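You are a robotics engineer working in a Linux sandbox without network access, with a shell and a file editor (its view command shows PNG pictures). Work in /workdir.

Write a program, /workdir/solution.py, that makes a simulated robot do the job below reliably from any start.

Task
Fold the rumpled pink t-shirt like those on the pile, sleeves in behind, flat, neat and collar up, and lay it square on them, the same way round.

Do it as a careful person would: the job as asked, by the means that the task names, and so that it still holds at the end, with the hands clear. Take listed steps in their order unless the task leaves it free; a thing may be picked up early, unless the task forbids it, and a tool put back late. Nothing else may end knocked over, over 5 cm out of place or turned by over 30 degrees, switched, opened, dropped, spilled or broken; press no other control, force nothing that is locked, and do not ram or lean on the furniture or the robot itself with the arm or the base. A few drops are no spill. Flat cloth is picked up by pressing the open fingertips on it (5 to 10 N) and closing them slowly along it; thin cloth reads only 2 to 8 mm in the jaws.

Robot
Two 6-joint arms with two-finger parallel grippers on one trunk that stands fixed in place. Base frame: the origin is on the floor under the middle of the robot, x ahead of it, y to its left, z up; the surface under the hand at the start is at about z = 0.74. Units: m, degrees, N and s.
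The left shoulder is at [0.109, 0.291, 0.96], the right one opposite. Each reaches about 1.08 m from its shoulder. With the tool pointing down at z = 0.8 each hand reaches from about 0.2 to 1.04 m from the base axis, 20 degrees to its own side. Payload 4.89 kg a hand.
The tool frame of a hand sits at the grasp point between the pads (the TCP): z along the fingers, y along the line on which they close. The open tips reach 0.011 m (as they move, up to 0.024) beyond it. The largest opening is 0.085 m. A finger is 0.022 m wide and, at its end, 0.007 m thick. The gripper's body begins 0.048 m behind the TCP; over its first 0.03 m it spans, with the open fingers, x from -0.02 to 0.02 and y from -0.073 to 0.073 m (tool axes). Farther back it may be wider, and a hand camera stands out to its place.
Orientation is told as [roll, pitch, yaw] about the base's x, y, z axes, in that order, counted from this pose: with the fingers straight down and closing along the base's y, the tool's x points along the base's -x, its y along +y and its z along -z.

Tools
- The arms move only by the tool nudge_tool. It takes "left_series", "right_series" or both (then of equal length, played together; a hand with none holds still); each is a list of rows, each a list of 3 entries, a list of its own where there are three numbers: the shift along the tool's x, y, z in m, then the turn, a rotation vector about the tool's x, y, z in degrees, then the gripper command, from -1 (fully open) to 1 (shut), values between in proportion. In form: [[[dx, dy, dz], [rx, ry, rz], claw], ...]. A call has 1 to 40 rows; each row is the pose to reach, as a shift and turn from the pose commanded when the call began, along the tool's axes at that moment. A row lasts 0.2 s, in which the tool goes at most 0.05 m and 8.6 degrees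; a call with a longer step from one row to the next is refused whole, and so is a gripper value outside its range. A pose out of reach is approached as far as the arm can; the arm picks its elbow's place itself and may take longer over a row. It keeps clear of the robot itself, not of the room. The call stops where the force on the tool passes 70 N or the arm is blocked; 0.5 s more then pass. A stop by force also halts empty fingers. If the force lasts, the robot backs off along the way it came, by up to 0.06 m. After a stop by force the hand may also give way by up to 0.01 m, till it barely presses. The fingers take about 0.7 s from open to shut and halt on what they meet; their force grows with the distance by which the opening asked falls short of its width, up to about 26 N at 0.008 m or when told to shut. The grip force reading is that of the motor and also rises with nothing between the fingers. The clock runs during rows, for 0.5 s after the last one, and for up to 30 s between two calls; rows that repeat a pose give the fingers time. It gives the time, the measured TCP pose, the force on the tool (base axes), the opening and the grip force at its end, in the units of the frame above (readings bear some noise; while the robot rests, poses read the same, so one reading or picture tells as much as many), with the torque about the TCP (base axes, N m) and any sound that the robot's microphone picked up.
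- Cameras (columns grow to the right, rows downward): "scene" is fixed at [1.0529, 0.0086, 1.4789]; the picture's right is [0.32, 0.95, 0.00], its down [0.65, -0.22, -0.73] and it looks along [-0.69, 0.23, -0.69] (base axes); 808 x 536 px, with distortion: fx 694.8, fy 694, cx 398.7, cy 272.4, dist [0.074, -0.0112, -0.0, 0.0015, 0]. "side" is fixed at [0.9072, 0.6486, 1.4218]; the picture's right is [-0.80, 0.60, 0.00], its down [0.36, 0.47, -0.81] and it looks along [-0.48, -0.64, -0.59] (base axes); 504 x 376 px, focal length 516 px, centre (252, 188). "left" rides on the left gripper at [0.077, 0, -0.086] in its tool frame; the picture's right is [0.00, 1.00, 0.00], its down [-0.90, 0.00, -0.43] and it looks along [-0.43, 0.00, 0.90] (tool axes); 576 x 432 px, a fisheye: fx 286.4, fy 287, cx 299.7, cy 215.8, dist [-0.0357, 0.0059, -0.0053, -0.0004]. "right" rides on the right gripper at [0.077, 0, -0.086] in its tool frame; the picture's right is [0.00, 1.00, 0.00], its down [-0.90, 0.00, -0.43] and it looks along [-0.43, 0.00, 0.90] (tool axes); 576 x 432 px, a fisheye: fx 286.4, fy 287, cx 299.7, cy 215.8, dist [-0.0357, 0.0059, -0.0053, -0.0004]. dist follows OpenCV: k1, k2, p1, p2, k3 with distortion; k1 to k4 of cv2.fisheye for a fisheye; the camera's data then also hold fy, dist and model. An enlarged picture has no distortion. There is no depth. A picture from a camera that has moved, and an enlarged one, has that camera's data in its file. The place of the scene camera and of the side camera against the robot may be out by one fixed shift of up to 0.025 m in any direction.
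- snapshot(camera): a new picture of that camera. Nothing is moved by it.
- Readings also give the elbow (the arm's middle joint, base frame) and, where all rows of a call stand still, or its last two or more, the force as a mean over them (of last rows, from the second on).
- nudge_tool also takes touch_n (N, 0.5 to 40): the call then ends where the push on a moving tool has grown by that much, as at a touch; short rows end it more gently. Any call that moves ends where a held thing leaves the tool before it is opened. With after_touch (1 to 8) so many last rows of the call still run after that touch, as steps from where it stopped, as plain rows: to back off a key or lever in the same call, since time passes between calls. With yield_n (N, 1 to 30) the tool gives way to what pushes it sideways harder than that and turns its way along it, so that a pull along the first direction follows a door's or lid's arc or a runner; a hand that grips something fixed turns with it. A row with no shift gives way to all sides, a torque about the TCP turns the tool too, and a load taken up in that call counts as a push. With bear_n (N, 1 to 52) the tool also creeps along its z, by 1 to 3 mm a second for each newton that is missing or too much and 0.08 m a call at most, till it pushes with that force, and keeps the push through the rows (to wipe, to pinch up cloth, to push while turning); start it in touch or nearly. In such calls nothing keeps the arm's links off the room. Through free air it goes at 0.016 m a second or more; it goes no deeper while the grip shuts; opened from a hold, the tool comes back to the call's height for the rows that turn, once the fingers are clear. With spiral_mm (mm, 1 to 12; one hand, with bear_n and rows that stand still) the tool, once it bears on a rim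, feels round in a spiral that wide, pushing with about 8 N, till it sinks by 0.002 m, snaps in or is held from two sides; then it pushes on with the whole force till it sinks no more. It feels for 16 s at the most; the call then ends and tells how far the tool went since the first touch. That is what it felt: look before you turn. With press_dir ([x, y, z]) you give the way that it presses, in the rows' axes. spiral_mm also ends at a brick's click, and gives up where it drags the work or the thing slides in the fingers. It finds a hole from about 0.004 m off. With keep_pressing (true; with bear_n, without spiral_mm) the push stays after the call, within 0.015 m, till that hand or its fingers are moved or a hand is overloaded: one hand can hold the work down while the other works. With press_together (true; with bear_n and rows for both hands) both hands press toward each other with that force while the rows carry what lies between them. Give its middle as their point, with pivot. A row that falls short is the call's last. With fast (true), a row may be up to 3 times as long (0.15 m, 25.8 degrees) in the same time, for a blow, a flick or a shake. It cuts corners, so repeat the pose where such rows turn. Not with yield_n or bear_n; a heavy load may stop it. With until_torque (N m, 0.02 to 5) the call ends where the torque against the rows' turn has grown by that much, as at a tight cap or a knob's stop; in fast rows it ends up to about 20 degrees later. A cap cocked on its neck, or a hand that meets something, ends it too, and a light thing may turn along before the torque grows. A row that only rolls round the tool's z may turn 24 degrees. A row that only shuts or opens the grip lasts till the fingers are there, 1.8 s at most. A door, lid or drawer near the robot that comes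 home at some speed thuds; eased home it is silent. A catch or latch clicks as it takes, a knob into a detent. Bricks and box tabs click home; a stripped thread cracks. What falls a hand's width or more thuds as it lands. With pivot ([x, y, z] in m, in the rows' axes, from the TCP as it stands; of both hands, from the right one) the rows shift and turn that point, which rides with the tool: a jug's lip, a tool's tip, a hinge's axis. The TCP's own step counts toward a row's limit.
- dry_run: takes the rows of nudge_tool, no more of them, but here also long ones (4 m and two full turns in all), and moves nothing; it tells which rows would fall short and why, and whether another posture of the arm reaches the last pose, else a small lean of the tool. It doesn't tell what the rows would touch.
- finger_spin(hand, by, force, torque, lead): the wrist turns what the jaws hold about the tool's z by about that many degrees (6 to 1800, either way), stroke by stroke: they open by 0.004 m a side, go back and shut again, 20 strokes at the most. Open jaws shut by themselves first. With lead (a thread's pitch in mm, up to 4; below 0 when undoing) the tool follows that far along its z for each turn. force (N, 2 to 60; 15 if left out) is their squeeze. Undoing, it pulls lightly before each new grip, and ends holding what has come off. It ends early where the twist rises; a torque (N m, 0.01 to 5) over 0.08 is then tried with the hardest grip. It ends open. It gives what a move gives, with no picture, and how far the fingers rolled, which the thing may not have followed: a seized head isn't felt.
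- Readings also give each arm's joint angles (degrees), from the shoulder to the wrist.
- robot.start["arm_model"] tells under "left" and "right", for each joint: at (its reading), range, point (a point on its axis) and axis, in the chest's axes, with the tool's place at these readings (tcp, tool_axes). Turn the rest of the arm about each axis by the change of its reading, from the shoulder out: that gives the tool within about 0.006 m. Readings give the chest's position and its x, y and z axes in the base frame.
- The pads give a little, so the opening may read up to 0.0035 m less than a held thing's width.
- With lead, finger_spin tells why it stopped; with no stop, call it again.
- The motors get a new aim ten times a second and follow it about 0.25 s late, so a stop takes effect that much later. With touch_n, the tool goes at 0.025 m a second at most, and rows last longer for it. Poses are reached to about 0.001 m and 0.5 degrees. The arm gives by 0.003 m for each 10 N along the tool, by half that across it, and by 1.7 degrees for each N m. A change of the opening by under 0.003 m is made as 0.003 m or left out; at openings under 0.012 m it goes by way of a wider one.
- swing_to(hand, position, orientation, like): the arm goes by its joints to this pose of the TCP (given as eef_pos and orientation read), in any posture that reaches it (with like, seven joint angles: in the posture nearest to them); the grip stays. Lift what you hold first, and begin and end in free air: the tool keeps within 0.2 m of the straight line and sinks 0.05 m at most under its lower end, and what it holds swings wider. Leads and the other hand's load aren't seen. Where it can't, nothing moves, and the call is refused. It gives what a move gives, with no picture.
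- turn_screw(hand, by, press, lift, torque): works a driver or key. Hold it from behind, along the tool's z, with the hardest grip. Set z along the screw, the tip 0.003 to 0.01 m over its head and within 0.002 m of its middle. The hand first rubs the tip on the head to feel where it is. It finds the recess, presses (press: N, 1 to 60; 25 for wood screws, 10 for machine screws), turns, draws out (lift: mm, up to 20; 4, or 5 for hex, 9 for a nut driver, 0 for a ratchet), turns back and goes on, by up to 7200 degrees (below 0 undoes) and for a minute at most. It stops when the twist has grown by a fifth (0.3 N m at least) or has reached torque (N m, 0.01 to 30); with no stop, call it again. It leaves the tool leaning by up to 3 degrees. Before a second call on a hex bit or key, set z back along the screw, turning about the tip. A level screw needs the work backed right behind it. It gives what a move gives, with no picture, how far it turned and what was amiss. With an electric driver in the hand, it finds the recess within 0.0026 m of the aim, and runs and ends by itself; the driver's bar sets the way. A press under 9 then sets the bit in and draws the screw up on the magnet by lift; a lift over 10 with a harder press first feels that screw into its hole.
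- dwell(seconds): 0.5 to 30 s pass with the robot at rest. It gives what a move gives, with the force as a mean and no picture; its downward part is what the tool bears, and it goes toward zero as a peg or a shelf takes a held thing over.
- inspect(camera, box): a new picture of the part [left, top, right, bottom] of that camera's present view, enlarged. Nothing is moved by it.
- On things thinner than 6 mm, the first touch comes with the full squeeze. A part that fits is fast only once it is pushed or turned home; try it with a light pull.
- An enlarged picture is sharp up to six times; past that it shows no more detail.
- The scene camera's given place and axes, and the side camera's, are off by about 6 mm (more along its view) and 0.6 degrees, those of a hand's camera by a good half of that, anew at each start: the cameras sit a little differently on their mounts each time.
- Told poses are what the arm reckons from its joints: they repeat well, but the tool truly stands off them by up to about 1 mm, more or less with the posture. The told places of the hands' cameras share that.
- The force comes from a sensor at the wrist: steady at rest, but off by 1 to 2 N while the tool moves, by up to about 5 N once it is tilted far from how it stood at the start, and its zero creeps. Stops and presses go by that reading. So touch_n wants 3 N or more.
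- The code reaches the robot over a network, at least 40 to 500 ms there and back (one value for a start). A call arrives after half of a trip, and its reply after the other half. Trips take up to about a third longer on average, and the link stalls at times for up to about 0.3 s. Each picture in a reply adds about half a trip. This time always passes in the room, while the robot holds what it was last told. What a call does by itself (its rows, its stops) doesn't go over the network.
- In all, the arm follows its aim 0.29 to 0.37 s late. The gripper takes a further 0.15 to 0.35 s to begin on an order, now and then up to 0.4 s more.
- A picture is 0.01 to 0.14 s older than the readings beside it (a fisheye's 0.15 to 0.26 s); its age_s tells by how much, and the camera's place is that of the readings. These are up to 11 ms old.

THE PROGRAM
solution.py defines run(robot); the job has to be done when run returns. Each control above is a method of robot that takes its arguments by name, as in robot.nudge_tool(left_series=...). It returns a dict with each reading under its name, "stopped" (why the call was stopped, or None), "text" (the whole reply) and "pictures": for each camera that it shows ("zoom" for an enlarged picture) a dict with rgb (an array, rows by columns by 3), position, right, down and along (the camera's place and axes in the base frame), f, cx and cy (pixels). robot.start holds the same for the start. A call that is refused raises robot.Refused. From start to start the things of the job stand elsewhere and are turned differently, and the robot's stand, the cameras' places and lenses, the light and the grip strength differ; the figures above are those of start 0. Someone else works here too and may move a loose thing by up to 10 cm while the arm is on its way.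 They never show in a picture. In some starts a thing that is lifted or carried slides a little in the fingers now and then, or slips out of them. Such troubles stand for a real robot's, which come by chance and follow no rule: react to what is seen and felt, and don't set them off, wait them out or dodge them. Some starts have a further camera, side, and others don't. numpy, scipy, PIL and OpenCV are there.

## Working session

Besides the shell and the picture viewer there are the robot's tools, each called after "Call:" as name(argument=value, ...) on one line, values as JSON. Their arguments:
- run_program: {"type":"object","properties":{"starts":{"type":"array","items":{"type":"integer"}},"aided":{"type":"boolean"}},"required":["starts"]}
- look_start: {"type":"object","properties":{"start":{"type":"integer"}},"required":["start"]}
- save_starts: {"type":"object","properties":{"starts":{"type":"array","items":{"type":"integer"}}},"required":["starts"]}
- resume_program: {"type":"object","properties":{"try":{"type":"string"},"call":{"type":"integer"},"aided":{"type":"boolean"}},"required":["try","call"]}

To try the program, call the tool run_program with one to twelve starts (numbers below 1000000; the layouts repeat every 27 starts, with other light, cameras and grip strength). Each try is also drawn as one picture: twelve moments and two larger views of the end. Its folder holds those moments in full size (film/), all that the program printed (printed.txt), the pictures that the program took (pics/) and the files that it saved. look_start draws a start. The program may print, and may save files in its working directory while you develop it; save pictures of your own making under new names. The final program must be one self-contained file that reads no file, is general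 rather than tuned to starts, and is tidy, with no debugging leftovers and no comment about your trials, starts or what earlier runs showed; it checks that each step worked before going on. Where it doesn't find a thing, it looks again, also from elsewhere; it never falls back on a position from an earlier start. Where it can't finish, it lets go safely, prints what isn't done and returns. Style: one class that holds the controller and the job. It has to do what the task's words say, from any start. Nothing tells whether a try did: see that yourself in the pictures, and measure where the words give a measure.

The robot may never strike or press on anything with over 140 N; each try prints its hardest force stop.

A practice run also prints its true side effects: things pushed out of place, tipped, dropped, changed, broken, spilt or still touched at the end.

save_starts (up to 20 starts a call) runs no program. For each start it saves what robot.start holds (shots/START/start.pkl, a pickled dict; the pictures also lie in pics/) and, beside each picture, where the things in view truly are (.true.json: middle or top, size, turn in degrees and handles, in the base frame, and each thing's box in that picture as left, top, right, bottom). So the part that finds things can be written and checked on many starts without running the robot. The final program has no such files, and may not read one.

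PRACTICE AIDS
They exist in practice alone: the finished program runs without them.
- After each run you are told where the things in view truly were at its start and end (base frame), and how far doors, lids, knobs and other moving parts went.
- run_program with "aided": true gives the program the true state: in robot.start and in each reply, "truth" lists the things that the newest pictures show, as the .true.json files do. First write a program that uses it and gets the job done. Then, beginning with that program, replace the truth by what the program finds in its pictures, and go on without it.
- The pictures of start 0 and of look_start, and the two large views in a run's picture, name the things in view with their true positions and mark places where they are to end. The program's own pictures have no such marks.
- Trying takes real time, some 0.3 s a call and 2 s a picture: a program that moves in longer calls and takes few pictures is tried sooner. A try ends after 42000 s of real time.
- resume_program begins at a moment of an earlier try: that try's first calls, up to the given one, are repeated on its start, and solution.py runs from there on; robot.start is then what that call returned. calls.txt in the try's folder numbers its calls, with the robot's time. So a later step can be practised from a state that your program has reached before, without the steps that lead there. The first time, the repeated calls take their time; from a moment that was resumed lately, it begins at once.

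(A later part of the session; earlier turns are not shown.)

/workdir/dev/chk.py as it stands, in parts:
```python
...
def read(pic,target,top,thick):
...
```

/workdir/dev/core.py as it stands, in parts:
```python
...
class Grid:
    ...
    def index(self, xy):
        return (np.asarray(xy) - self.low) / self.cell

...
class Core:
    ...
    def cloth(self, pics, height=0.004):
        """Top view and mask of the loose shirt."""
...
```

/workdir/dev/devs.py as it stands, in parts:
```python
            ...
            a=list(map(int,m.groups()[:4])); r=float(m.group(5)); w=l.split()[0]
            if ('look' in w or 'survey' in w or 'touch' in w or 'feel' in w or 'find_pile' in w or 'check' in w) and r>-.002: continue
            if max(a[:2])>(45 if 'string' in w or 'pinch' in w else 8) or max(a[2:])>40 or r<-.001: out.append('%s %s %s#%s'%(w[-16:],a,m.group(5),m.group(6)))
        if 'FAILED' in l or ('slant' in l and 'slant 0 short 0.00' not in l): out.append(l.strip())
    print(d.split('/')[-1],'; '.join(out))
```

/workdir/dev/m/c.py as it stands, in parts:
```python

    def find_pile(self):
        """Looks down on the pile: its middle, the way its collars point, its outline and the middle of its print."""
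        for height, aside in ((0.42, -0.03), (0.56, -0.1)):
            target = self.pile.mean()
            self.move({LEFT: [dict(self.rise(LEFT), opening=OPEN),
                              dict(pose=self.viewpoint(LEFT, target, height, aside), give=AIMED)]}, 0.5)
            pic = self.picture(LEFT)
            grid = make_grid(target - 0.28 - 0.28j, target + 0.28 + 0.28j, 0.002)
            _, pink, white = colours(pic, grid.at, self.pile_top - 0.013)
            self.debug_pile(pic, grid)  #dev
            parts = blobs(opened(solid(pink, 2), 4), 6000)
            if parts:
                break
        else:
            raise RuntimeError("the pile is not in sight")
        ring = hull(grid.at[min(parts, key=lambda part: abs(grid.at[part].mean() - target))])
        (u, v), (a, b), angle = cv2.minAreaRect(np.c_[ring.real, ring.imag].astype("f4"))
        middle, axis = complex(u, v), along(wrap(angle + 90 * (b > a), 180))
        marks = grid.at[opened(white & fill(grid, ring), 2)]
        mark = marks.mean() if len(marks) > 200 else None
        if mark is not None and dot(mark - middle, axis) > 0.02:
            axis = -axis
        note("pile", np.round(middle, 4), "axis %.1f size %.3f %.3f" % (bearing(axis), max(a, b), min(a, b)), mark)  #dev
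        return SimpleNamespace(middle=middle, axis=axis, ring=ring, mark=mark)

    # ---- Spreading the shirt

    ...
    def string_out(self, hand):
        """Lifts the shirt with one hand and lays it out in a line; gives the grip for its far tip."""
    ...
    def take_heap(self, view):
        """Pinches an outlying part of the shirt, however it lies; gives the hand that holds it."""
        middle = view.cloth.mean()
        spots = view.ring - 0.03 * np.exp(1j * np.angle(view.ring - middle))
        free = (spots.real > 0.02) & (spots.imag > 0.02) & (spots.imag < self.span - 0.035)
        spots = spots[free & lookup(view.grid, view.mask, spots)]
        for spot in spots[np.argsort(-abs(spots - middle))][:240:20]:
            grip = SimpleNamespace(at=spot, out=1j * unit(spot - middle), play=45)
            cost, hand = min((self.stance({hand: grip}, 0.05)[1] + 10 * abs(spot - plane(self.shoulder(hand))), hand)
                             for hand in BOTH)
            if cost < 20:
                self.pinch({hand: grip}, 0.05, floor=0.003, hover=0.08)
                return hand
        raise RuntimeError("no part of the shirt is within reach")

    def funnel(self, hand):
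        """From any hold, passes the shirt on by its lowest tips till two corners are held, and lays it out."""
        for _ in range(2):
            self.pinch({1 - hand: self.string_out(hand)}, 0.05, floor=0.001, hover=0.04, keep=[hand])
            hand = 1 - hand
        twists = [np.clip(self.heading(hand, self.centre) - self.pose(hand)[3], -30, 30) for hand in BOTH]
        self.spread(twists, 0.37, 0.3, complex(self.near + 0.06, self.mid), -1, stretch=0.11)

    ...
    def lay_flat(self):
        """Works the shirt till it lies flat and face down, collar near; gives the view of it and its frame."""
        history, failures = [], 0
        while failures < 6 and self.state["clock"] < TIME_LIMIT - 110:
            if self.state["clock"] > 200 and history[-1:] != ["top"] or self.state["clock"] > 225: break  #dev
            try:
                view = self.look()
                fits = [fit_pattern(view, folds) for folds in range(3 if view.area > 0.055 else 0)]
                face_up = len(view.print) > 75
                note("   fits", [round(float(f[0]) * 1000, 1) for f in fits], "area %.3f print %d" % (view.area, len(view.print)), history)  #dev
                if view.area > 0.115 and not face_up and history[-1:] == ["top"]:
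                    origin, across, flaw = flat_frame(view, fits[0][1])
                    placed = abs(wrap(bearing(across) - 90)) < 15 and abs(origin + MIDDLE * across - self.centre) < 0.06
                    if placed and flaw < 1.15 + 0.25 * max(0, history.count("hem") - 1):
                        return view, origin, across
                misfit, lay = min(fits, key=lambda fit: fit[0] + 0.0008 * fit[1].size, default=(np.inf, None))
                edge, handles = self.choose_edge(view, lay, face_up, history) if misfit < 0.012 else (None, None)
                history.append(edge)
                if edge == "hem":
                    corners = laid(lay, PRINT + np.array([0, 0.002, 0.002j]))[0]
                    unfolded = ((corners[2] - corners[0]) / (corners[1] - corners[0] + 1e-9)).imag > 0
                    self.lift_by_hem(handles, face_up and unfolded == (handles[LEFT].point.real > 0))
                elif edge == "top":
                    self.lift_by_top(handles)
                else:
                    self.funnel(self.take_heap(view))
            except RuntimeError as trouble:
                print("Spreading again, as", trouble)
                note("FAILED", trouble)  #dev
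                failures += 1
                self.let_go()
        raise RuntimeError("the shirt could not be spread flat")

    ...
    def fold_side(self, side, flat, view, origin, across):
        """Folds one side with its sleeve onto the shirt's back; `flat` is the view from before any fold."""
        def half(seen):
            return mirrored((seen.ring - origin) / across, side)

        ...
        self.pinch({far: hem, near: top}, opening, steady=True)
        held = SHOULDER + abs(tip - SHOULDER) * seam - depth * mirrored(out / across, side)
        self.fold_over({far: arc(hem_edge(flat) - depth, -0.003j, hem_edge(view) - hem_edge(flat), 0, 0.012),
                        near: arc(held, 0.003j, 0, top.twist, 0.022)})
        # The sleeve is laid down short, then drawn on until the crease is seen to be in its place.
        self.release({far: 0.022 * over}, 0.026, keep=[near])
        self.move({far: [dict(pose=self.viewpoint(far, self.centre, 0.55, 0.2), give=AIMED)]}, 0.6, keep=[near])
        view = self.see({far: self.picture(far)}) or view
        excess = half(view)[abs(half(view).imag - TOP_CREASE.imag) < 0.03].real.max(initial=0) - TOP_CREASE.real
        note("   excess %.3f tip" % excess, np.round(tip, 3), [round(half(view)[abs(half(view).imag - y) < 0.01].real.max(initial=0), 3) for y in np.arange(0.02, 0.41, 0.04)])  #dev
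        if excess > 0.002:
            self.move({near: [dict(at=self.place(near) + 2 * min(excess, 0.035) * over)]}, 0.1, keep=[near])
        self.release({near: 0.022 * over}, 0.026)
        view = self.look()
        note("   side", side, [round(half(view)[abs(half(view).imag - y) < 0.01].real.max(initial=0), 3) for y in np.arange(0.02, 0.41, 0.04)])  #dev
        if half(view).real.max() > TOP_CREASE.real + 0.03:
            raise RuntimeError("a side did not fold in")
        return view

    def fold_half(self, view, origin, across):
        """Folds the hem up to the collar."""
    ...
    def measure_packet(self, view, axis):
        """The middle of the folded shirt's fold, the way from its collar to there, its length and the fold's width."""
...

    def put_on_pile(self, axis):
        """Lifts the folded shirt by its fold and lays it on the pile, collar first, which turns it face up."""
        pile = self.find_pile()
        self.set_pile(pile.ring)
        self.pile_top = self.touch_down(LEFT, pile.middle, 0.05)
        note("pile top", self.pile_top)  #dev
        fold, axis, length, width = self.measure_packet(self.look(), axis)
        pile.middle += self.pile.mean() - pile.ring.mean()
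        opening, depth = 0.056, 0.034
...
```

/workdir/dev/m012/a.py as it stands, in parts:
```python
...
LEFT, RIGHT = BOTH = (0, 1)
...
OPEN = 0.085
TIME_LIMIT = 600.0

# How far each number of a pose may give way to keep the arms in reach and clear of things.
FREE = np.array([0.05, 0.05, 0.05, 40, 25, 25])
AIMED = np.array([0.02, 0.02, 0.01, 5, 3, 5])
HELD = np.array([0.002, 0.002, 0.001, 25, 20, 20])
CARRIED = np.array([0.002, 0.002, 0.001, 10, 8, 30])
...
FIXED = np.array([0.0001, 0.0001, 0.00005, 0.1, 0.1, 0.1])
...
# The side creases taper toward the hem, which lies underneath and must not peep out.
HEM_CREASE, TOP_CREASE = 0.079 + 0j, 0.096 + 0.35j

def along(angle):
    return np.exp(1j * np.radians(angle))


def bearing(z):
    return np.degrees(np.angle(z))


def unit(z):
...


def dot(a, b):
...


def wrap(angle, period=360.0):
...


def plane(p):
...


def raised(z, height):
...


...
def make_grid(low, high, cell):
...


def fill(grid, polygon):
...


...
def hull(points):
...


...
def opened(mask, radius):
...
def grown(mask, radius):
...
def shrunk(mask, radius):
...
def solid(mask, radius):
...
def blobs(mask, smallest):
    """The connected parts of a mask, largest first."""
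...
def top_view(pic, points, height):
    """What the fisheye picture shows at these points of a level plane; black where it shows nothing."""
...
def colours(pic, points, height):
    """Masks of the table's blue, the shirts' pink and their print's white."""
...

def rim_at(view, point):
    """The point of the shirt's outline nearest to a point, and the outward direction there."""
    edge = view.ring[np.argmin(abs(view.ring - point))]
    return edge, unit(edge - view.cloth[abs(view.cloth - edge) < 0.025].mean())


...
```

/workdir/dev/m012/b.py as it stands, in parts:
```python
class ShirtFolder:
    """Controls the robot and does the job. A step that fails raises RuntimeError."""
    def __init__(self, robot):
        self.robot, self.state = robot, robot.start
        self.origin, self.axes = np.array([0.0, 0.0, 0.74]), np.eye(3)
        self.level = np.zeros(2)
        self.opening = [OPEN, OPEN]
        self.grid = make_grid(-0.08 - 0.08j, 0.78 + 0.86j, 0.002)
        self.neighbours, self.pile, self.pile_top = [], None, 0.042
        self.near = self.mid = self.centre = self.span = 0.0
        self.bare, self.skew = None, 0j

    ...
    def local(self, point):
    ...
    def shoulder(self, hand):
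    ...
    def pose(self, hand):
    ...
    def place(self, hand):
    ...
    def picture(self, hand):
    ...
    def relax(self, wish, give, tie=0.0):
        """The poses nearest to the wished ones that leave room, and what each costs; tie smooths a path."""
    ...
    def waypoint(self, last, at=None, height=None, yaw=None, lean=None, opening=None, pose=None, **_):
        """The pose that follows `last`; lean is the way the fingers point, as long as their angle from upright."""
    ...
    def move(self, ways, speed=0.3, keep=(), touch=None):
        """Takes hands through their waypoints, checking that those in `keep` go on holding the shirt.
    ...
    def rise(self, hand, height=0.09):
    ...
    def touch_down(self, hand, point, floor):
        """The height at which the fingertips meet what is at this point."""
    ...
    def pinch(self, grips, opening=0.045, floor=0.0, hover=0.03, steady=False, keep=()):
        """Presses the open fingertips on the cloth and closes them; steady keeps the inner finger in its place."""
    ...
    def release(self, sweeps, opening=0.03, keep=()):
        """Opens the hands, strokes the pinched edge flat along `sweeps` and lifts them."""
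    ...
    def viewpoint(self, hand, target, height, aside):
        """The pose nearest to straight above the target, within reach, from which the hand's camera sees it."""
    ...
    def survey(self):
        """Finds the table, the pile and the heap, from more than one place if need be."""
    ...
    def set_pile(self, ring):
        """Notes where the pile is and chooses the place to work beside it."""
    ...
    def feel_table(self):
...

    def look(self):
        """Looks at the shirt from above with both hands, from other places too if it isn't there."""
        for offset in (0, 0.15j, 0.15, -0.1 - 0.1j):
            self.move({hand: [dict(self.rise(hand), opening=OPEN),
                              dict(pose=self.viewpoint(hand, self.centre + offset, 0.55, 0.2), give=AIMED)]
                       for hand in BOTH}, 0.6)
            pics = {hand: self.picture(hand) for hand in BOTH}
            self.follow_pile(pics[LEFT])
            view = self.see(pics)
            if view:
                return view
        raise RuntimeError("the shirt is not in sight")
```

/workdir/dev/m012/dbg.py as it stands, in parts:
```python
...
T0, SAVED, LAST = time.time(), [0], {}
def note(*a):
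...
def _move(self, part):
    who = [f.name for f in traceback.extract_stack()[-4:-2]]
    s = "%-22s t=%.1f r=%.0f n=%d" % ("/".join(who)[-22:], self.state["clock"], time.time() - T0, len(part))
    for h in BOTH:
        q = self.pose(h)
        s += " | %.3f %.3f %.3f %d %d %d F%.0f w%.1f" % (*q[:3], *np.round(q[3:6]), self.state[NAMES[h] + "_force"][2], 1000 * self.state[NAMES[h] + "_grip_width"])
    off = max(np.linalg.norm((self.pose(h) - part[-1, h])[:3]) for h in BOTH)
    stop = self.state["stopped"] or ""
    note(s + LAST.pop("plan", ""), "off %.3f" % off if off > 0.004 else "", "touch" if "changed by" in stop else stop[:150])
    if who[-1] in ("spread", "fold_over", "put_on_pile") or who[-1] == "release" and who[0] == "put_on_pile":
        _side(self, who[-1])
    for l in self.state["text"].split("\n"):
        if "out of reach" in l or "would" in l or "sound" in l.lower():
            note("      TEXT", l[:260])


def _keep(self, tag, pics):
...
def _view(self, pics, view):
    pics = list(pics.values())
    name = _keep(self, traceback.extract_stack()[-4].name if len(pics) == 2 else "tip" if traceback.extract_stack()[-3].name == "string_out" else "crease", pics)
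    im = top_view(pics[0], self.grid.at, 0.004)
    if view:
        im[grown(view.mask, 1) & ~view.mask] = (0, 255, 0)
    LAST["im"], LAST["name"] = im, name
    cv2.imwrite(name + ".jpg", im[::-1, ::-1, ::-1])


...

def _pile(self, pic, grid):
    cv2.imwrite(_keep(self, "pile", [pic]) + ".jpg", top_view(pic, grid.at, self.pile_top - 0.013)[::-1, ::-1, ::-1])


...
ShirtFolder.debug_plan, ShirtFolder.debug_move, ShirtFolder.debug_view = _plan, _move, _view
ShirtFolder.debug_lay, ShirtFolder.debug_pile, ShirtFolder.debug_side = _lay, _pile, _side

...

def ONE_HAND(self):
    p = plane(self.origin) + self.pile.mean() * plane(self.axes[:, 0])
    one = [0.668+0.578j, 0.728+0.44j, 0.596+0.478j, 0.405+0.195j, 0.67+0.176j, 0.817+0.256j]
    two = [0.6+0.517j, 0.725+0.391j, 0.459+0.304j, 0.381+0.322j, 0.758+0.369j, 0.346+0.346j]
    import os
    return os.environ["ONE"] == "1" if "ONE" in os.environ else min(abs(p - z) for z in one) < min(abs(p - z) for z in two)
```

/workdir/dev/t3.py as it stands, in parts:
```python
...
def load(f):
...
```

View /workdir/pics/a.png

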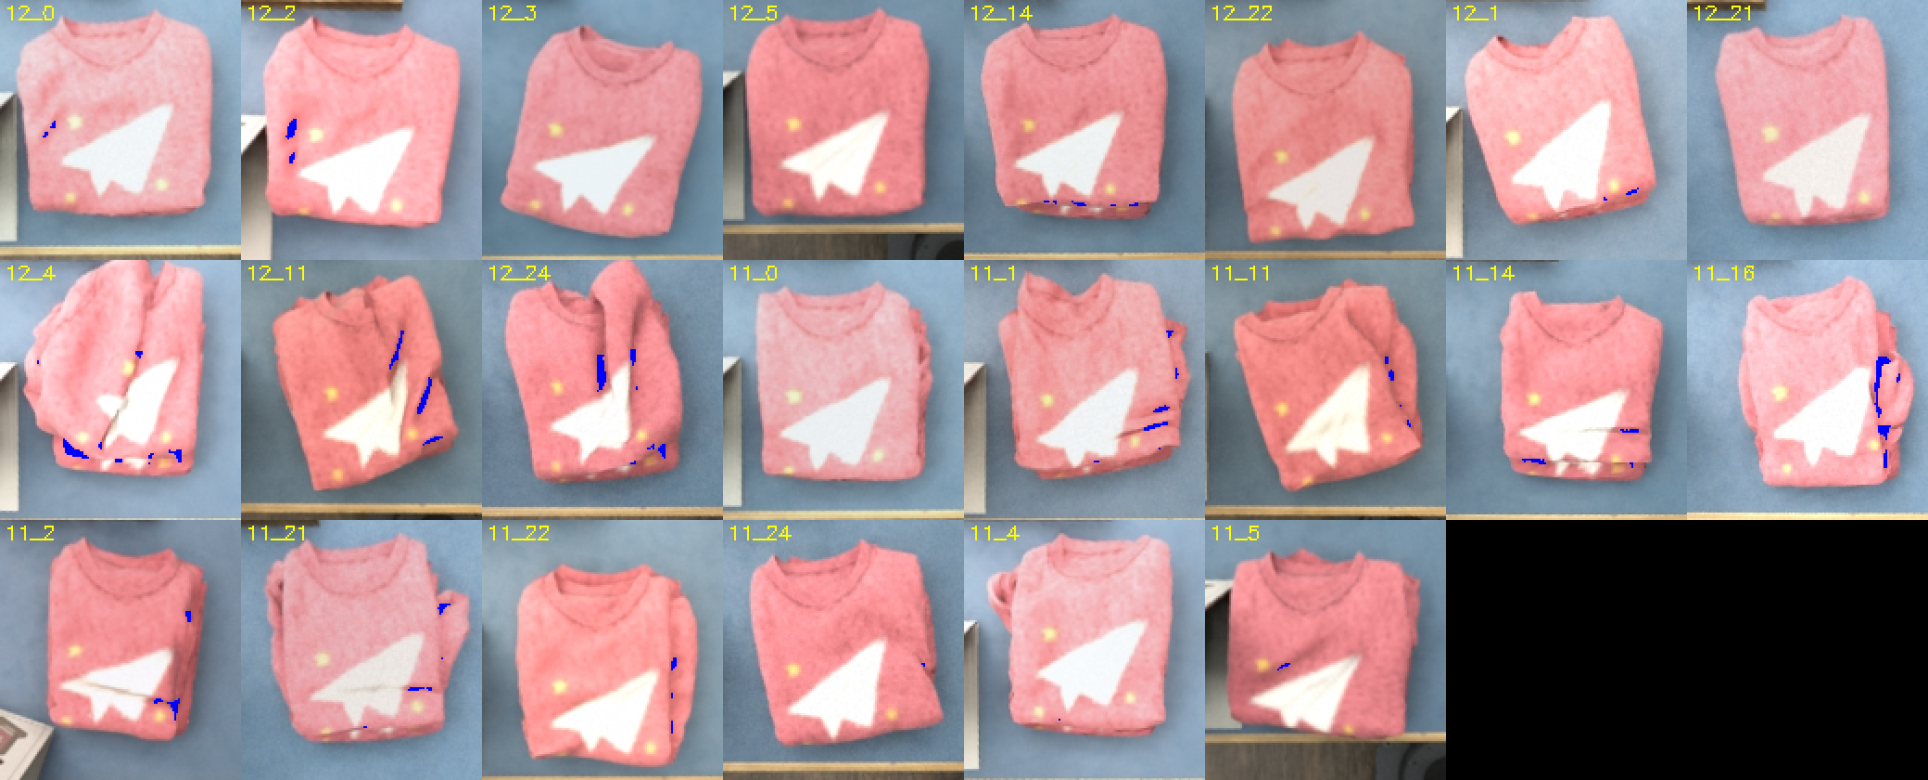

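```bash
cd /workdir && python3 - <<'E'
import json,glob,numpy as np
out=[]
for n in range(27):
    for f in glob.glob(f'shots/{n}/pics/*.true.json'):
        for t in json.load(open(f))['things']:
            if t['name']=='folded pink t-shirt' and t['centre'][2]>0.76: pc,pa=complex(*t['centre'][:2]),np.exp(1j*np.radians(t['yaw']+90))
    out.append((round(abs(pc+(0.11-0.069j)*pa-(.06-.42j)),3),n,np.round(pc,2)))
print(*['%s:%d %s'%o for o in sorted(out,key=lambda o:-o[0])],sep='; ')
E
python3 - <<'E'
import re
a=open('/workdir/dev/m/a.py').read(); b=open('/workdir/dev/m/b.py').read(); c=open('/workdir/dev/m/c.py').read()
def rep(s,x,y):
    assert s.count(x)==1,(s.count(x),x); return s.replace(x,y)
a=rep(a,"TIME_LIMIT = 600.0\n","REACH = 1.085\nTIME_LIMIT = 900.0\nTROUBLES = (RuntimeError, ValueError, IndexError)\n")
a=rep(a,"HEM_CREASE, TOP_CREASE = 0.079 + 0j, 0.096 + 0.35j","HEM_CREASE, TOP_CREASE = 0.077 + 0j, 0.089 + 0.35j")
a=rep(a,'''def rim_at(view, point):''','''def read_pile(pic, guess, top):
    """The pile's outline, middle, the way its collars point, and the points of its print and its creases; or None."""
    grid = make_grid(guess - 0.28 - 0.28j, guess + 0.28 + 0.28j, 0.002)
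    parts = blobs(opened(solid(colours(pic, grid.at, top - 0.014)[1], 2), 4), 6000)
    if not parts:
        return None
    mask = min(parts, key=lambda part: abs(grid.at[part].mean() - guess))
    ring = hull(grid.at[mask])
    (u, v), (a, b), angle = cv2.minAreaRect(np.c_[ring.real, ring.imag].astype("f4"))
    middle, axis = complex(u, v), along(wrap(angle + 90 * (b > a), 180))
    _, pink, white = colours(pic, grid.at, top)
    marks = grid.at[opened(white & fill(grid, ring), 2)]
    if len(marks) > 200 and dot(marks.mean() - middle, axis) > 0.02:
        axis = -axis
    plain = ~grown(opened(~pink, 1), 3)
    shade = cv2.GaussianBlur(top_view(pic, grid.at, top)[..., 1].astype("f4"), (0, 0), 1)
    shade[~plain] = np.median(shade[plain & mask])
    dark = shade < 0.8 * cv2.morphologyEx(shade, cv2.MORPH_CLOSE, np.ones((9, 9)))
    return SimpleNamespace(ring=ring, middle=middle, axis=axis, print=marks,
                           creases=grid.at[dark & shrunk(plain, 1) & shrunk(mask, 8)])


def rim_at(view, point):''')
# look
b=rep(b,'''    def look(self):
        """Looks at the shirt from above with both hands, from other places too if it isn't there."""
''','''    def search(self):
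        """Looks for the shirt on the table with both hands, from other places too; gives the view or None."""
''')
b=rep(b,'''                return view
        raise RuntimeError("the shirt is not in sight")
''','''                return view
        return None

    def look(self):
        view = self.search()
        if view is None:
            raise RuntimeError("the shirt is not in sight")
        return view
''')
i=c.index("    def find_pile"); j=c.index("    # ---- Spreading the shirt")
c=c[:i]+'''    def find_pile(self, top):
        """Looks down on the pile, from a second place too if need be."""
        for height, aside in ((0.42, -0.03), (0.56, -0.1)):
            self.move({LEFT: [dict(self.rise(LEFT), opening=OPEN),
                              dict(pose=self.viewpoint(LEFT, self.pile.mean(), height, aside), give=AIMED)]}, 0.5)
            pic = self.picture(LEFT)
            self.debug_pile(pic, top)  #dev
            pile = read_pile(pic, self.pile.mean(), top)
            if pile:
                note("pile", np.round(pile.middle, 4), "axis %.1f" % bearing(pile.axis), len(pile.print), len(pile.creases))  #dev
                return pile
        raise RuntimeError("the pile is not in sight")

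'''+c[j:]
c=rep(c,'''        raise RuntimeError("no part of the shirt is within reach")
''','''        if (view.cloth.imag > self.span).any():
            return self.take_off_pile()
        raise RuntimeError("no part of the shirt is within reach")

    def take_off_pile(self):
        """Pinches the shirt that lies on top of the pile; gives the hand that holds it."""
        grip = SimpleNamespace(at=self.pile.mean() - 0.03j, out=1, play=45)
        self.pinch({LEFT: grip}, 0.05, floor=self.pile_top + 0.003, hover=0.08)
        return LEFT
''')
c=rep(c,'''                view = self.look()
                fits =''','''                view = self.search() if self.been_over_pile else self.look()
                if view is None:
                    self.funnel(self.take_off_pile())
                    continue
                fits =''')
b=rep(b,"self.bare, self.skew = None, 0j","self.bare, self.skew, self.been_over_pile = None, 0j, False")
c=rep(c,"""            if self.state["clock"] > 200 and history[-1:] != ["top"] or self.state["clock"] > 225: break  #dev
""","""            if self.state["clock"] > DEV_LIMIT: break  #dev
""")
c=rep(c,"""            except RuntimeError as trouble:
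                print("Spreading again""","""            except TROUBLES as trouble:
                print("Spreading again""")
c=rep(c,"""half(view)[abs(half(view).imag - TOP_CREASE.imag) < 0.03].real.max(initial=0) - TOP_CREASE.real
""","""half(view)[abs(half(view).imag - TOP_CREASE.imag) < 0.03].real.max(initial=0) - TOP_CREASE.real
""")
c=rep(c,"""        if excess > 0.002:
            self.move({near: [dict(at=self.place(near) + 2 * min(excess, 0.035) * over)]}, 0.1, keep=[near])""",
"""        if excess > 0:
            self.move({near: [dict(at=self.place(near) + (0.012 + 2 * min(excess, 0.03)) * over)]}, 0.1, keep=[near])""")
i=c.index("    def put_on_pile")
c=c[:i]+'''    def lift_packet(self, fold, axis, holds, depth, hang):
        """Pinches the folded shirt at its fold and lets it hang; a hold is a place along the fold and a lean."""
        opening = 0.056
        self.pinch({hand: SimpleNamespace(at=fold + (aside - depth + opening / 2) * axis, out=axis, play=8,
                                          lean=(pitch - 15) * axis, yaw=bearing(axis) + 90)
                    for hand, (aside, pitch) in holds.items()}, opening, floor=0.0005, steady=True)
        course = (0.015, 0.035, -10), (0.6 * hang, hang, 0), (0.6 * hang, hang + self.pile_top + 0.04, 0)
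        self.move({hand: [dict(at=fold + (aside - depth - back) * axis, height=height, lean=(pitch + lean) * axis,
                               give=CARRIED, rows=2) for back, height, lean in course]
                   for hand, (aside, pitch) in holds.items()}, 0.24, keep=holds)

    def put_on_pile(self, axis):
        """Lifts the folded shirt by its fold and lays it on the pile, collar first, which turns it face up."""
        def over_pile(hand, ahead, height, lean):
            aside, pitch = holds[hand]
            point = pile.middle + (aside + depth - length / 2 + ahead - 0.003j) * pile.axis - short * ahead / hang
            return dict(at=point, height=self.pile_top + height, yaw=bearing(pile.axis) + 90,
                        lean=(pitch + lean) * pile.axis, give=CARRIED, rows=2)

        pile = self.find_pile(self.pile_top)
        self.set_pile(pile.ring)
        self.pile_top = self.touch_down(LEFT, pile.middle, 0.05)
        note("pile top", self.pile_top)  #dev
        fold, axis, length, width = self.measure_packet(self.look(), axis)
        if abs(self.pile.mean() - pile.ring.mean()) > 0.01:
            return self.put_on_pile(axis)
        depth = 0.034
        hang, lane = length - depth, max(width / 2 - 0.024, 0.058)
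        holds = {LEFT: (1j * lane, 5j), RIGHT: (-1j * lane, 30j)}
        farthest = pile.middle + (length / 2 - 1j * lane) * pile.axis - plane(self.shoulder(RIGHT))
        short = max(0, abs(farthest) - REACH) * unit(farthest)
        if abs(short) > 0.045:
            holds, short = {LEFT: (0j, 0j)}, 0
        self.lift_packet(fold, axis, holds, depth, hang)
        # The fingers end pointing along the shirt, as far as there is room behind them.
        leans = np.array([45, 30, 15, 0])
        wish = np.array([[self.waypoint(self.pose(hand), **over_pile(hand, 0.004, 0.03, lean) if hand in holds else {})
                          for hand in BOTH] for lean in leans])
        lean = leans[np.argmin(self.relax(wish, np.tile(CARRIED, (len(leans), 2, 1)))[1] - leans / 15)]
        note("   hands", len(holds), "lean", lean, "short %.3f" % abs(short))  #dev
        # From upright fingers the shirt falls back a little.
        lead = 0.012 * (1 - lean / 45)
        self.been_over_pile = True
        self.move({hand: [dict(over_pile(hand, hang + lead, hang + 0.035, lean / 2), rows=12),
                          dict(over_pile(hand, hang + lead, hang + 0.015, lean / 2), rows=3)] for hand in holds},
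                  0.24, keep=holds)
        self.move({hand: [over_pile(hand, ahead + lead, max(ahead, 0.03), lean * (0.5 + k / 10))
                          for k, ahead in enumerate(np.linspace(hang - 0.004, 0.004, 6))] for hand in holds},
                  0.24, keep=holds)
        self.release({hand: -0.042 * pile.axis for hand in holds}, 0.034)
        return pile

    def check_pile(self, before):
        """Compares the top of the pile with how it looked before; raises if the shirt does not match it."""
        self.move({RIGHT: [dict(pose=self.viewpoint(RIGHT, self.centre, 0.55, 0.2), give=FREE)]}, 0.5)
        after = self.find_pile(self.pile_top + 0.032)
        beyond = max(dot(after.ring, way).max() - dot(before.ring, way).max() for way in before.axis * 1j ** np.arange(4))
        creases = (dot(after.creases - before.middle, before.axis) < 0.03).sum()
        note("beyond %.3f creases %d area %.2f" % (beyond, creases, len(after.print) / len(before.print)), np.round((after.print.mean() - before.print.mean()) / before.axis, 3))  #dev
        self.debug_end(before)  #dev
        if beyond > 0.026:
            raise RuntimeError("the shirt overhangs the pile")
        if creases > 85 or len(after.print) <= 0.7 * len(before.print):
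            raise RuntimeError("the shirt does not lie smooth on the pile")
        if abs(after.print.mean() - before.print.mean() - 0.012 * before.axis) > 0.028:
            raise RuntimeError("the shirt does not lie square on the pile")

    # ---- The job

    def let_go(self):
        """Lays down whatever is held, at the place of work, and opens the hands."""
        holding = [hand for hand in BOTH if self.holds(hand) and self.pose(hand)[2] > 0.03]
        if holding:
            with suppress(*TROUBLES):
                self.string_out(holding[0])
        with suppress(*TROUBLES):
            self.move({hand: [dict(opening=max(self.opening[hand], 0.04), give=FIXED), self.rise(hand, 0.2)]
                       for hand in BOTH})

    def attempt(self):
        if self.pile is None:
            self.survey()
            self.feel_table()
        flat, origin, across = self.lay_flat()
        view = flat
        for side in (-1, 1):
            view = self.fold_side(side, flat, view, origin, across)
        self.fold_half(view, origin, across)
        self.check_pile(self.put_on_pile(-1j * across))

    def run(self):
        for attempts_left in (3, 2, 1, 0):
            try:
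                self.attempt()
                print("The shirt lies folded on the pile.")
                return
            except TROUBLES as trouble:
                note("FAILED", trouble, "" if type(trouble) is RuntimeError else traceback.format_exc())  #dev
                self.let_go()
                if self.state["clock"] > DEV_LIMIT - 60: return  #dev
                if not attempts_left or self.state["clock"] > TIME_LIMIT - 280:
                    print("Not done: the shirt is not folded neatly on the pile, as", trouble)
                    return
                print("Starting again, as", trouble)


def run(robot):
    ShirtFolder(robot).run()
'''
open('/workdir/dev/m/a.py','w').write(a); open('/workdir/dev/m/b.py','w').write(b); open('/workdir/dev/m/c.py','w').write(c)
d=open('/workdir/dev/m/dbg.py').read()
d=d[:d.index("def ONE_HAND")]
d=rep(d,'''def _pile(self, pic, grid):
    cv2.imwrite(_keep(self, "pile", [pic]) + ".jpg", top_view(pic, grid.at, self.pile_top - 0.013)[::-1, ::-1, ::-1])''','''def _pile(self, pic, top):
    grid = make_grid(self.pile.mean() - 0.28 - 0.28j, self.pile.mean() + 0.28 + 0.28j, 0.002)
    cv2.imwrite(_keep(self, "pile", [pic]) + ".jpg", top_view(pic, grid.at, top - 0.013)[::-1, ::-1, ::-1])


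def _shape(self, tag, pile):
    for t in self.state.get("truth", []):
        if t["name"] == "pink t-shirt":
            f = lambda p: "(%d %d %d)" % (*(1000 * raised((plane(self.local(p)) - pile.middle) / pile.axis, p[2] - 0.782)),)
            note("SHAPE", tag, f(t["centre"]), *map(f, t["corners"]), "top %d" % (1000 * (t["top_z"] - 0.782)))


def _end(self, pile):
    _shape(self, "laid", pile)
    if LAST.get("ended"):
        return
    LAST["ended"] = True
    at = lambda z: pile.middle + z * pile.axis
    way = [dict(at=at(-0.085 - 0.025j), height=self.pile_top + 0.07, yaw=bearing(pile.axis), lean=0, give=HELD)]
    for z in (-0.085 - 0.025j, -0.085 + 0.015j, -0.03 + 0.015j, -0.03 - 0.025j, 0.04 - 0.025j, 0.04 + 0.015j):
        way += [dict(at=at(z), height=self.pile_top + 0.06), dict(height=self.pile_top + 0.012, rows=2), dict(rows=2), dict(height=self.pile_top + 0.06)]
    self.move({LEFT: way + [dict(height=0.2)]}, 0.24)
    self.find_pile(self.pile_top + 0.032)
    _shape(self, "patted", pile)
    p = plane(self.origin) + pile.middle * plane(self.axes[:, 0])
    if min(abs(p - z) for z in REDO) < 0.015:
        raise RuntimeError("redo on trial")


DEV_LIMIT = 400
REDO = [0.6+0.517j, 0.405+0.195j, 0.67+0.176j]''')
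d=rep(d,"ShirtFolder.debug_lay, ShirtFolder.debug_pile, ShirtFolder.debug_side = _lay, _pile, _side","ShirtFolder.debug_lay, ShirtFolder.debug_pile, ShirtFolder.debug_side, ShirtFolder.debug_end = _lay, _pile, _side, _end")
d=rep(d,'''traceback.extract_stack()[-4].name if len(pics) == 2''','''[f.name for f in traceback.extract_stack()[:-1] if f.name not in ("see", "search", "look", "w")][-1] if len(pics) == 2''')
d=rep(d,'''if who[-1] in ("spread", "fold_over", "put_on_pile")''','''if who[-1] in ("spread", "fold_over", "put_on_pile", "lift_packet", "string_out")''')
open('/workdir/dev/m/dbg.py','w').write(d.rstrip()+"\n")
E
./mk.sh; sed -i "s/if 'FAILED' in l or ('slant' in l and 'slant 0 short 0.00' not in l)/if 'FAILED' in l or ('hands' in l and 'short 0.000' not in l)/; s/'look' in w or/'look' in w or 'search' in w or '_end' in w or/" dev/devs.py
export OMP_NUM_THREADS=1 OPENBLAS_NUM_THREADS=1; (python3 dev/fake3.py 0 1 15 21 > /tmp/f1.txt &  python3 dev/fake3.py 23 24 22 16 > /tmp/f2.txt; wait); cat /tmp/f1.txt /tmp/f2.txt | cut -c1-200; python3 dev/devs.py /tmp/fake/{0,1,15,21,23,24,22,16} | cut -c1-600
```

```text
1.201:1 (0.67+0.58j); 1.125:15 (0.74+0.46j); 1.125:23 (0.66+0.52j); 1.123:21 (0.73+0.44j); 1.106:10 (0.73+0.43j); 1.104:19 (0.65+0.49j); 1.099:8 (0.62+0.52j); 1.097:20 (0.63+0.52j); 1.089:0 (0.6+0.52j); 1.08:12 (0.62+0.46j); 1.08:14 (0.76+0.37j); 1.069:24 (0.6+0.48j); 1.064:2 (0.72+0.39j); 1.062:26 (0.62+0.46j); 1.045:13 (0.66+0.41j); 0.999:6 (0.62+0.36j); 0.97:7 (0.63+0.34j); 0.97:16 (0.82+0.26j); 0.888:4 (0.67+0.18j); 0.877:17 (0.66+0.19j); 0.877:25 (0.44+0.38j); 0.869:9 (0.48+0.33j); 0.802:22 (0.35+0.35j); 0.801:5 (0.38+0.32j); 0.796:3 (0.46+0.3j); 0.757:18 (0.42+0.22j); 0.743:11 (0.4+0.2j)
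Starting again, as redo on trial
0 _side(side, flat, view, origin, across)
  File "/workdir/solution.py", line 1054, in fold_side
    self.fold_over({far: arc(hem_edge(flat) - depth, -0.003j, hem_edge(view) - hem_edge(flat), 0, 0.012),
    ~~~~~~~~~~~~~~^^^^^^^^^^^^^^^^^^^^^^^^^^^^^^^^^^^^^^^^^^^^^^^^^^^^^^^^^^^^^^^^^^^^^^^^^^^^^^^^^^^^^^^
                    near: arc(held, 0.003j, 0, top.twist, 0.022)})
                    ^^^^^^^^^^^^^^^^^^^^^^^^^^^^^^^^^^^^^^^^^^^^^^
  File "/workdir/dev/fake3.py", line 66, in w
    if after: after(r,*a,**k)
              ~~~~~^^^^^^^^^^
  File "/workdir/dev/fake3.py", line 89, in fold
    z={1:np.maximum(z.real,-.08-.05*z.imag)+1j*z.imag,2:np.minimum(z.real,.08+.05*z.imag)+1j*z.imag,3:z.real+1j*np.maximum(z.imag,.202)}[st['f']]
      ~~~~~~~~~~~~~~~~~~~~~~~~~~~~~~~~~~~~~~~~~~~~~~~~~~~~~~~~~~~~~~~~~~~~~~~~~~~~~~~~~~~~~~~~~~~~~~~~~~~~~~~~~~~~~~~~~~~~~~~~~~~~~~~~~~^^^^^^^^^
KeyError: 4

The shirt lies folded on the pile.
1 clock 199 cpu 18
The shirt lies folded on the pile.
15 clock 202 cpu 21
The shirt lies folded on the pile.
21 clock 201 cpu 19
The shirt lies folded on the pile.
23 clock 217 cpu 19
The shirt lies folded on the pile.
24 clock 200 cpu 18
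The shirt lies folded on the pile.
22 clock 202 cpu 18
The shirt lies folded on the pile.
16 clock 200 cpu 17
0 hands 2 lean 45 short 0.007; FAILED redo on trial
1 w/spread [0, 0, 8, 48] 0.008#12
15 w/spread [0, 0, 43, 37] 0.007#12; w/spread [0, 0, 22, 43] 0.008#12; w/spread [0, 0, 37, 41] 0.007#0; hands 2 lean 45 short 0.043
21 w/spread [0, 0, 41, 33] 0.007#12; hands 2 lean 45 short 0.041
23 w/spread [0, 0, 7, 45] 0.008#12; _pile/touch_down [0, 0, 0, 0] -0.003#10; hands 2 lean 45 short 0.043
24 
22 w/spread [12, 0, 49, 0] -0.001#9; _pile/touch_down [0, 0, 0, 0] -0.003#10
16 
```

```bash
cd /workdir && python3 - <<'E'
c=open('/workdir/dev/m/c.py').read()
def rep(s,x,y):
    assert s.count(x)==1,(s.count(x),x); return s.replace(x,y)
c=rep(c,'''        holds = {LEFT: (1j * lane, 5j), RIGHT: (-1j * lane, 30j)}
        farthest = pile.middle + (length / 2 - 1j * lane) * pile.axis - plane(self.shoulder(RIGHT))
        short = max(0, abs(farthest) - REACH) * unit(farthest)
        if abs(short) > 0.045:
''','''        # At a far pile the right hand holds nearer the middle and stops short; at a very far one it stays out.
        inner = lane - np.clip(1.5 * (out_of_reach(lane) + 0.015), 0, 0.022)
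        holds, short = {LEFT: (1j * lane, 5j), RIGHT: (-1j * inner, 30j)}, max(0, 1.3 * out_of_reach(inner))
        if short > 0.04:
''')
c=rep(c,'''            point = pile.middle + (aside + depth - length / 2 + ahead - 0.003j) * pile.axis - short * ahead / hang
''','''            point = pile.middle + (aside - 0.003j + depth - length / 2 + ahead * (1 - short / hang)) * pile.axis
''')
c=rep(c,'''        def over_pile(hand, ahead, height, lean):''','''        def out_of_reach(aside):
            return abs(pile.middle + (length / 2 - 1j * aside) * pile.axis - plane(self.shoulder(RIGHT))) - REACH

        def over_pile(hand, ahead, height, lean):''')
open('/workdir/dev/m/c.py','w').write(c)
s=open('/workdir/dev/fake3.py').read()
s=s.replace("[st['f']]","[(st['f']-1)%3+1]")
open('/workdir/dev/fake3.py','w').write(s)
E
sed -i 's/^REACH = .*/REACH = 1.1/' dev/m/a.py; ./mk.sh
export OMP_NUM_THREADS=1 OPENBLAS_NUM_THREADS=1; (python3 dev/fake3.py 0 15 21 > /tmp/f1.txt &  python3 dev/fake3.py 23 10 19 8 > /tmp/f2.txt; wait); cat /tmp/f1.txt /tmp/f2.txt | cut -c1-200; for n in 0 15 21 23 10 19 8; do echo $n; grep -A3 "hands" /tmp/fake/$n/log.txt | head -4| cut -c1-22,40-200; done; grep -A12 "redo" /tmp/fake/0/log.txt | cut -c1-190
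```

```text
Starting again, as redo on trial
The shirt lies folded on the pile.
0 clock 366 cpu 29
The shirt lies folded on the pile.
15 clock 200 cpu 15
The shirt lies folded on the pile.
21 clock 199 cpu 18
The shirt lies folded on the pile.
23 clock 215 cpu 13
The shirt lies folded on the pile.
10 clock 205 cpu 13
The shirt lies folded on the pile.
19 clock 202 cpu 17
The shirt lies folded on the pile.
8 clock 202 cpu 16
0
   hands 2 lean 45 sho
attempt/put_on_pile   8 | 0.270 0.770 0.247 92 5 -22 F0 w3.0 | 0.274 0.645 0.247 99 36 -60 F0 w3.0 dev[0, 0, 1, 39] room 0.005#12  
attempt/put_on_pile   6 | 0.083 0.764 0.070 95 7 -39 F0 w3.0 | 0.087 0.638 0.070 95 33 -51 F0 w3.0 dev[0, 0, 6, 33] room 0.006#12  
put_on_pile/release    | 0.037 0.762 0.140 102 11 -31 F0 w34.0 | 0.041 0.637 0.140 96 34 -52 F0 w34.0 dev[0, 0, 8, 1] room 0.008#24  
15
   hands 1 lean 45 sho
attempt/put_on_pile   5 | 0.287 0.687 0.246 85 0 -22 F0 w3.0 | 0.184 0.054 0.458 8 4 0 F0 w85.0 dev[0, 0, 0, 0] room 0.040#12  
attempt/put_on_pile   2 | 0.099 0.703 0.069 85 0 -45 F0 w3.0 | 0.184 0.054 0.458 8 4 0 F0 w85.0 dev[0, 0, 0, 0] room 0.035#10  
put_on_pile/release    | 0.053 0.707 0.139 85 0 -45 F0 w34.0 | 0.184 0.054 0.458 8 4 0 F0 w85.0 dev[0, 0, 0, 0] room 0.040#12  
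21
   hands 1 lean 45 sho
attempt/put_on_pile   5 | 0.289 0.709 0.246 96 0 -22 F0 w3.0 | 0.201 0.056 0.456 8 2 0 F0 w85.0 dev[0, 0, 0, 0] room 0.038#12  
attempt/put_on_pile   2 | 0.102 0.689 0.069 96 0 -45 F0 w3.0 | 0.201 0.056 0.456 8 2 0 F0 w85.0 dev[0, 0, 0, 0] room 0.028#10  
put_on_pile/release    | 0.056 0.684 0.139 96 0 -45 F0 w34.0 | 0.201 0.056 0.456 8 2 0 F0 w85.0 dev[0, 0, 0, 0] room 0.038#12  
23
   hands 1 lean 45 sho
attempt/put_on_pile   5 | 0.285 0.692 0.236 89 0 -22 F0 w3.0 | 0.218 0.059 0.453 8 0 0 F0 w85.0 dev[0, 0, 0, 0] room 0.039#12  
attempt/put_on_pile   2 | 0.097 0.695 0.059 89 0 -45 F0 w3.0 | 0.218 0.059 0.453 8 0 0 F0 w85.0 dev[0, 0, 0, 0] room 0.039#12  
put_on_pile/release    | 0.051 0.696 0.129 90 1 -43 F0 w34.0 | 0.218 0.059 0.453 8 0 0 F0 w85.0 dev[0, 0, 2, 0] room 0.012#6  
10
   hands 2 lean 45 sho
attempt/put_on_pile   7 | 0.255 0.767 0.236 91 5 -22 F0 w3.0 | 0.257 0.652 0.236 96 35 -61 F0 w3.0 dev[0, 1, 6, 40] room 0.005#12  
attempt/put_on_pile   7 | 0.099 0.763 0.059 94 8 -61 F0 w3.0 | 0.101 0.649 0.059 93 32 -34 F0 w3.0 dev[0, 0, 17, 34] room 0.006#12  
put_on_pile/release    | 0.053 0.762 0.129 92 7 -62 F0 w34.0 | 0.055 0.648 0.129 94 32 -34 F0 w34.0 dev[0, 0, 1, 1] room 0.007#24  
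19
   hands 2 lean 45 sho
attempt/put_on_pile   8 | 0.255 0.770 0.237 93 5 -22 F0 w3.0 | 0.261 0.655 0.237 99 37 -61 F0 w3.0 dev[0, 1, 6, 40] room 0.005#12  
attempt/put_on_pile   6 | 0.097 0.761 0.060 93 6 -58 F0 w3.0 | 0.103 0.648 0.060 94 31 -35 F0 w3.0 dev[0, 0, 15, 34] room 0.006#12  
put_on_pile/release    | 0.052 0.760 0.130 98 11 -50 F0 w34.0 | 0.058 0.644 0.130 105 40 -32 F0 w34.0 dev[1, 1, 8, 11] room 0.008#24  
8
   hands 2 lean 30 sho
attempt/put_on_pile   8 | 0.261 0.768 0.245 92 5 -15 F0 w3.0 | 0.264 0.652 0.245 101 39 -63 F0 w3.0 dev[0, 1, 5, 49] room 0.003#12  
attempt/put_on_pile   0 | 0.098 0.762 0.068 93 7 -45 F0 w3.0 | 0.102 0.648 0.068 93 32 -20 F0 w3.0 dev[0, 1, 16, 44] room 0.005#12  
put_on_pile/release    | 0.053 0.761 0.138 93 9 -34 F0 w34.0 | 0.056 0.646 0.139 99 39 -17 F0 w34.0 dev[0, 1, 11, 7] room 0.008#24  
FAILED redo on trial 
run/let_go             t=215.0 r=16 n=2 | 0.182 0.672 0.316 -8 -5 0 F0 w85.0 | 0.250 0.063 0.447 8 -4 0 F0 w85.0 dev[0, 0, 0, 0] room 0.038#12  
lay_flat/search        t=216.6 r=16 n=4 | 0.266 0.454 0.444 -8 -6 0 F0 w85.0 | 0.250 0.063 0.447 8 -4 0 F0 w85.0 dev[0, 0, 0, 0] room 0.038#12  
  keep k16_lay_flat None 
lay_flat/search        t=218.0 r=16 n=3 | 0.266 0.604 0.444 -8 -6 0 F0 w85.0 | 0.201 0.206 0.456 8 2 0 F0 w85.0 dev[0, 0, 0, 0] room 0.033#12  
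  keep k17_lay_flat None 
lay_flat/search        t=219.4 r=16 n=3 | 0.351 0.464 0.456 -8 2 0 F0 w85.0 | 0.318 0.052 0.461 8 6 0 F0 w85.0 dev[0, 0, 0, 0] room 0.023#0  
  keep k18_lay_flat None 
lay_flat/search        t=220.8 r=16 n=3 | 0.166 0.354 0.444 -8 -6 0 F0 w85.0 | 0.166 -0.034 0.444 8 -6 0 F0 w85.0 dev[0, 0, 0, 0] room 0.023#0  
  keep k19_lay_flat None 
   stance [[0.157, 0.675, 0.043, -89.951, -7.477, -0.22, 0.05], [0.166, -0.034, 0.444, 8.0, -5.84, 0.0, 0.085]] 0.8
take_off_pile/pinch    t=223.0 r=17 n=7 | 0.157 0.675 0.123 -90 -7 0 F0 w50.0 | 0.166 -0.034 0.444 8 -6 0 F0 w85.0 dev[0, 0, 0, 0] room 0.051#10  
take_off_pile/pinch    t=225.8 r=17 n=10 | 0.157 0.675 0.043 -90 -7 0 F0 w3.0 | 0.166 -0.034 0.444 8 -6 0 F0 w85.0 dev[0, 0, 0, 0] room 0.010#10  
```

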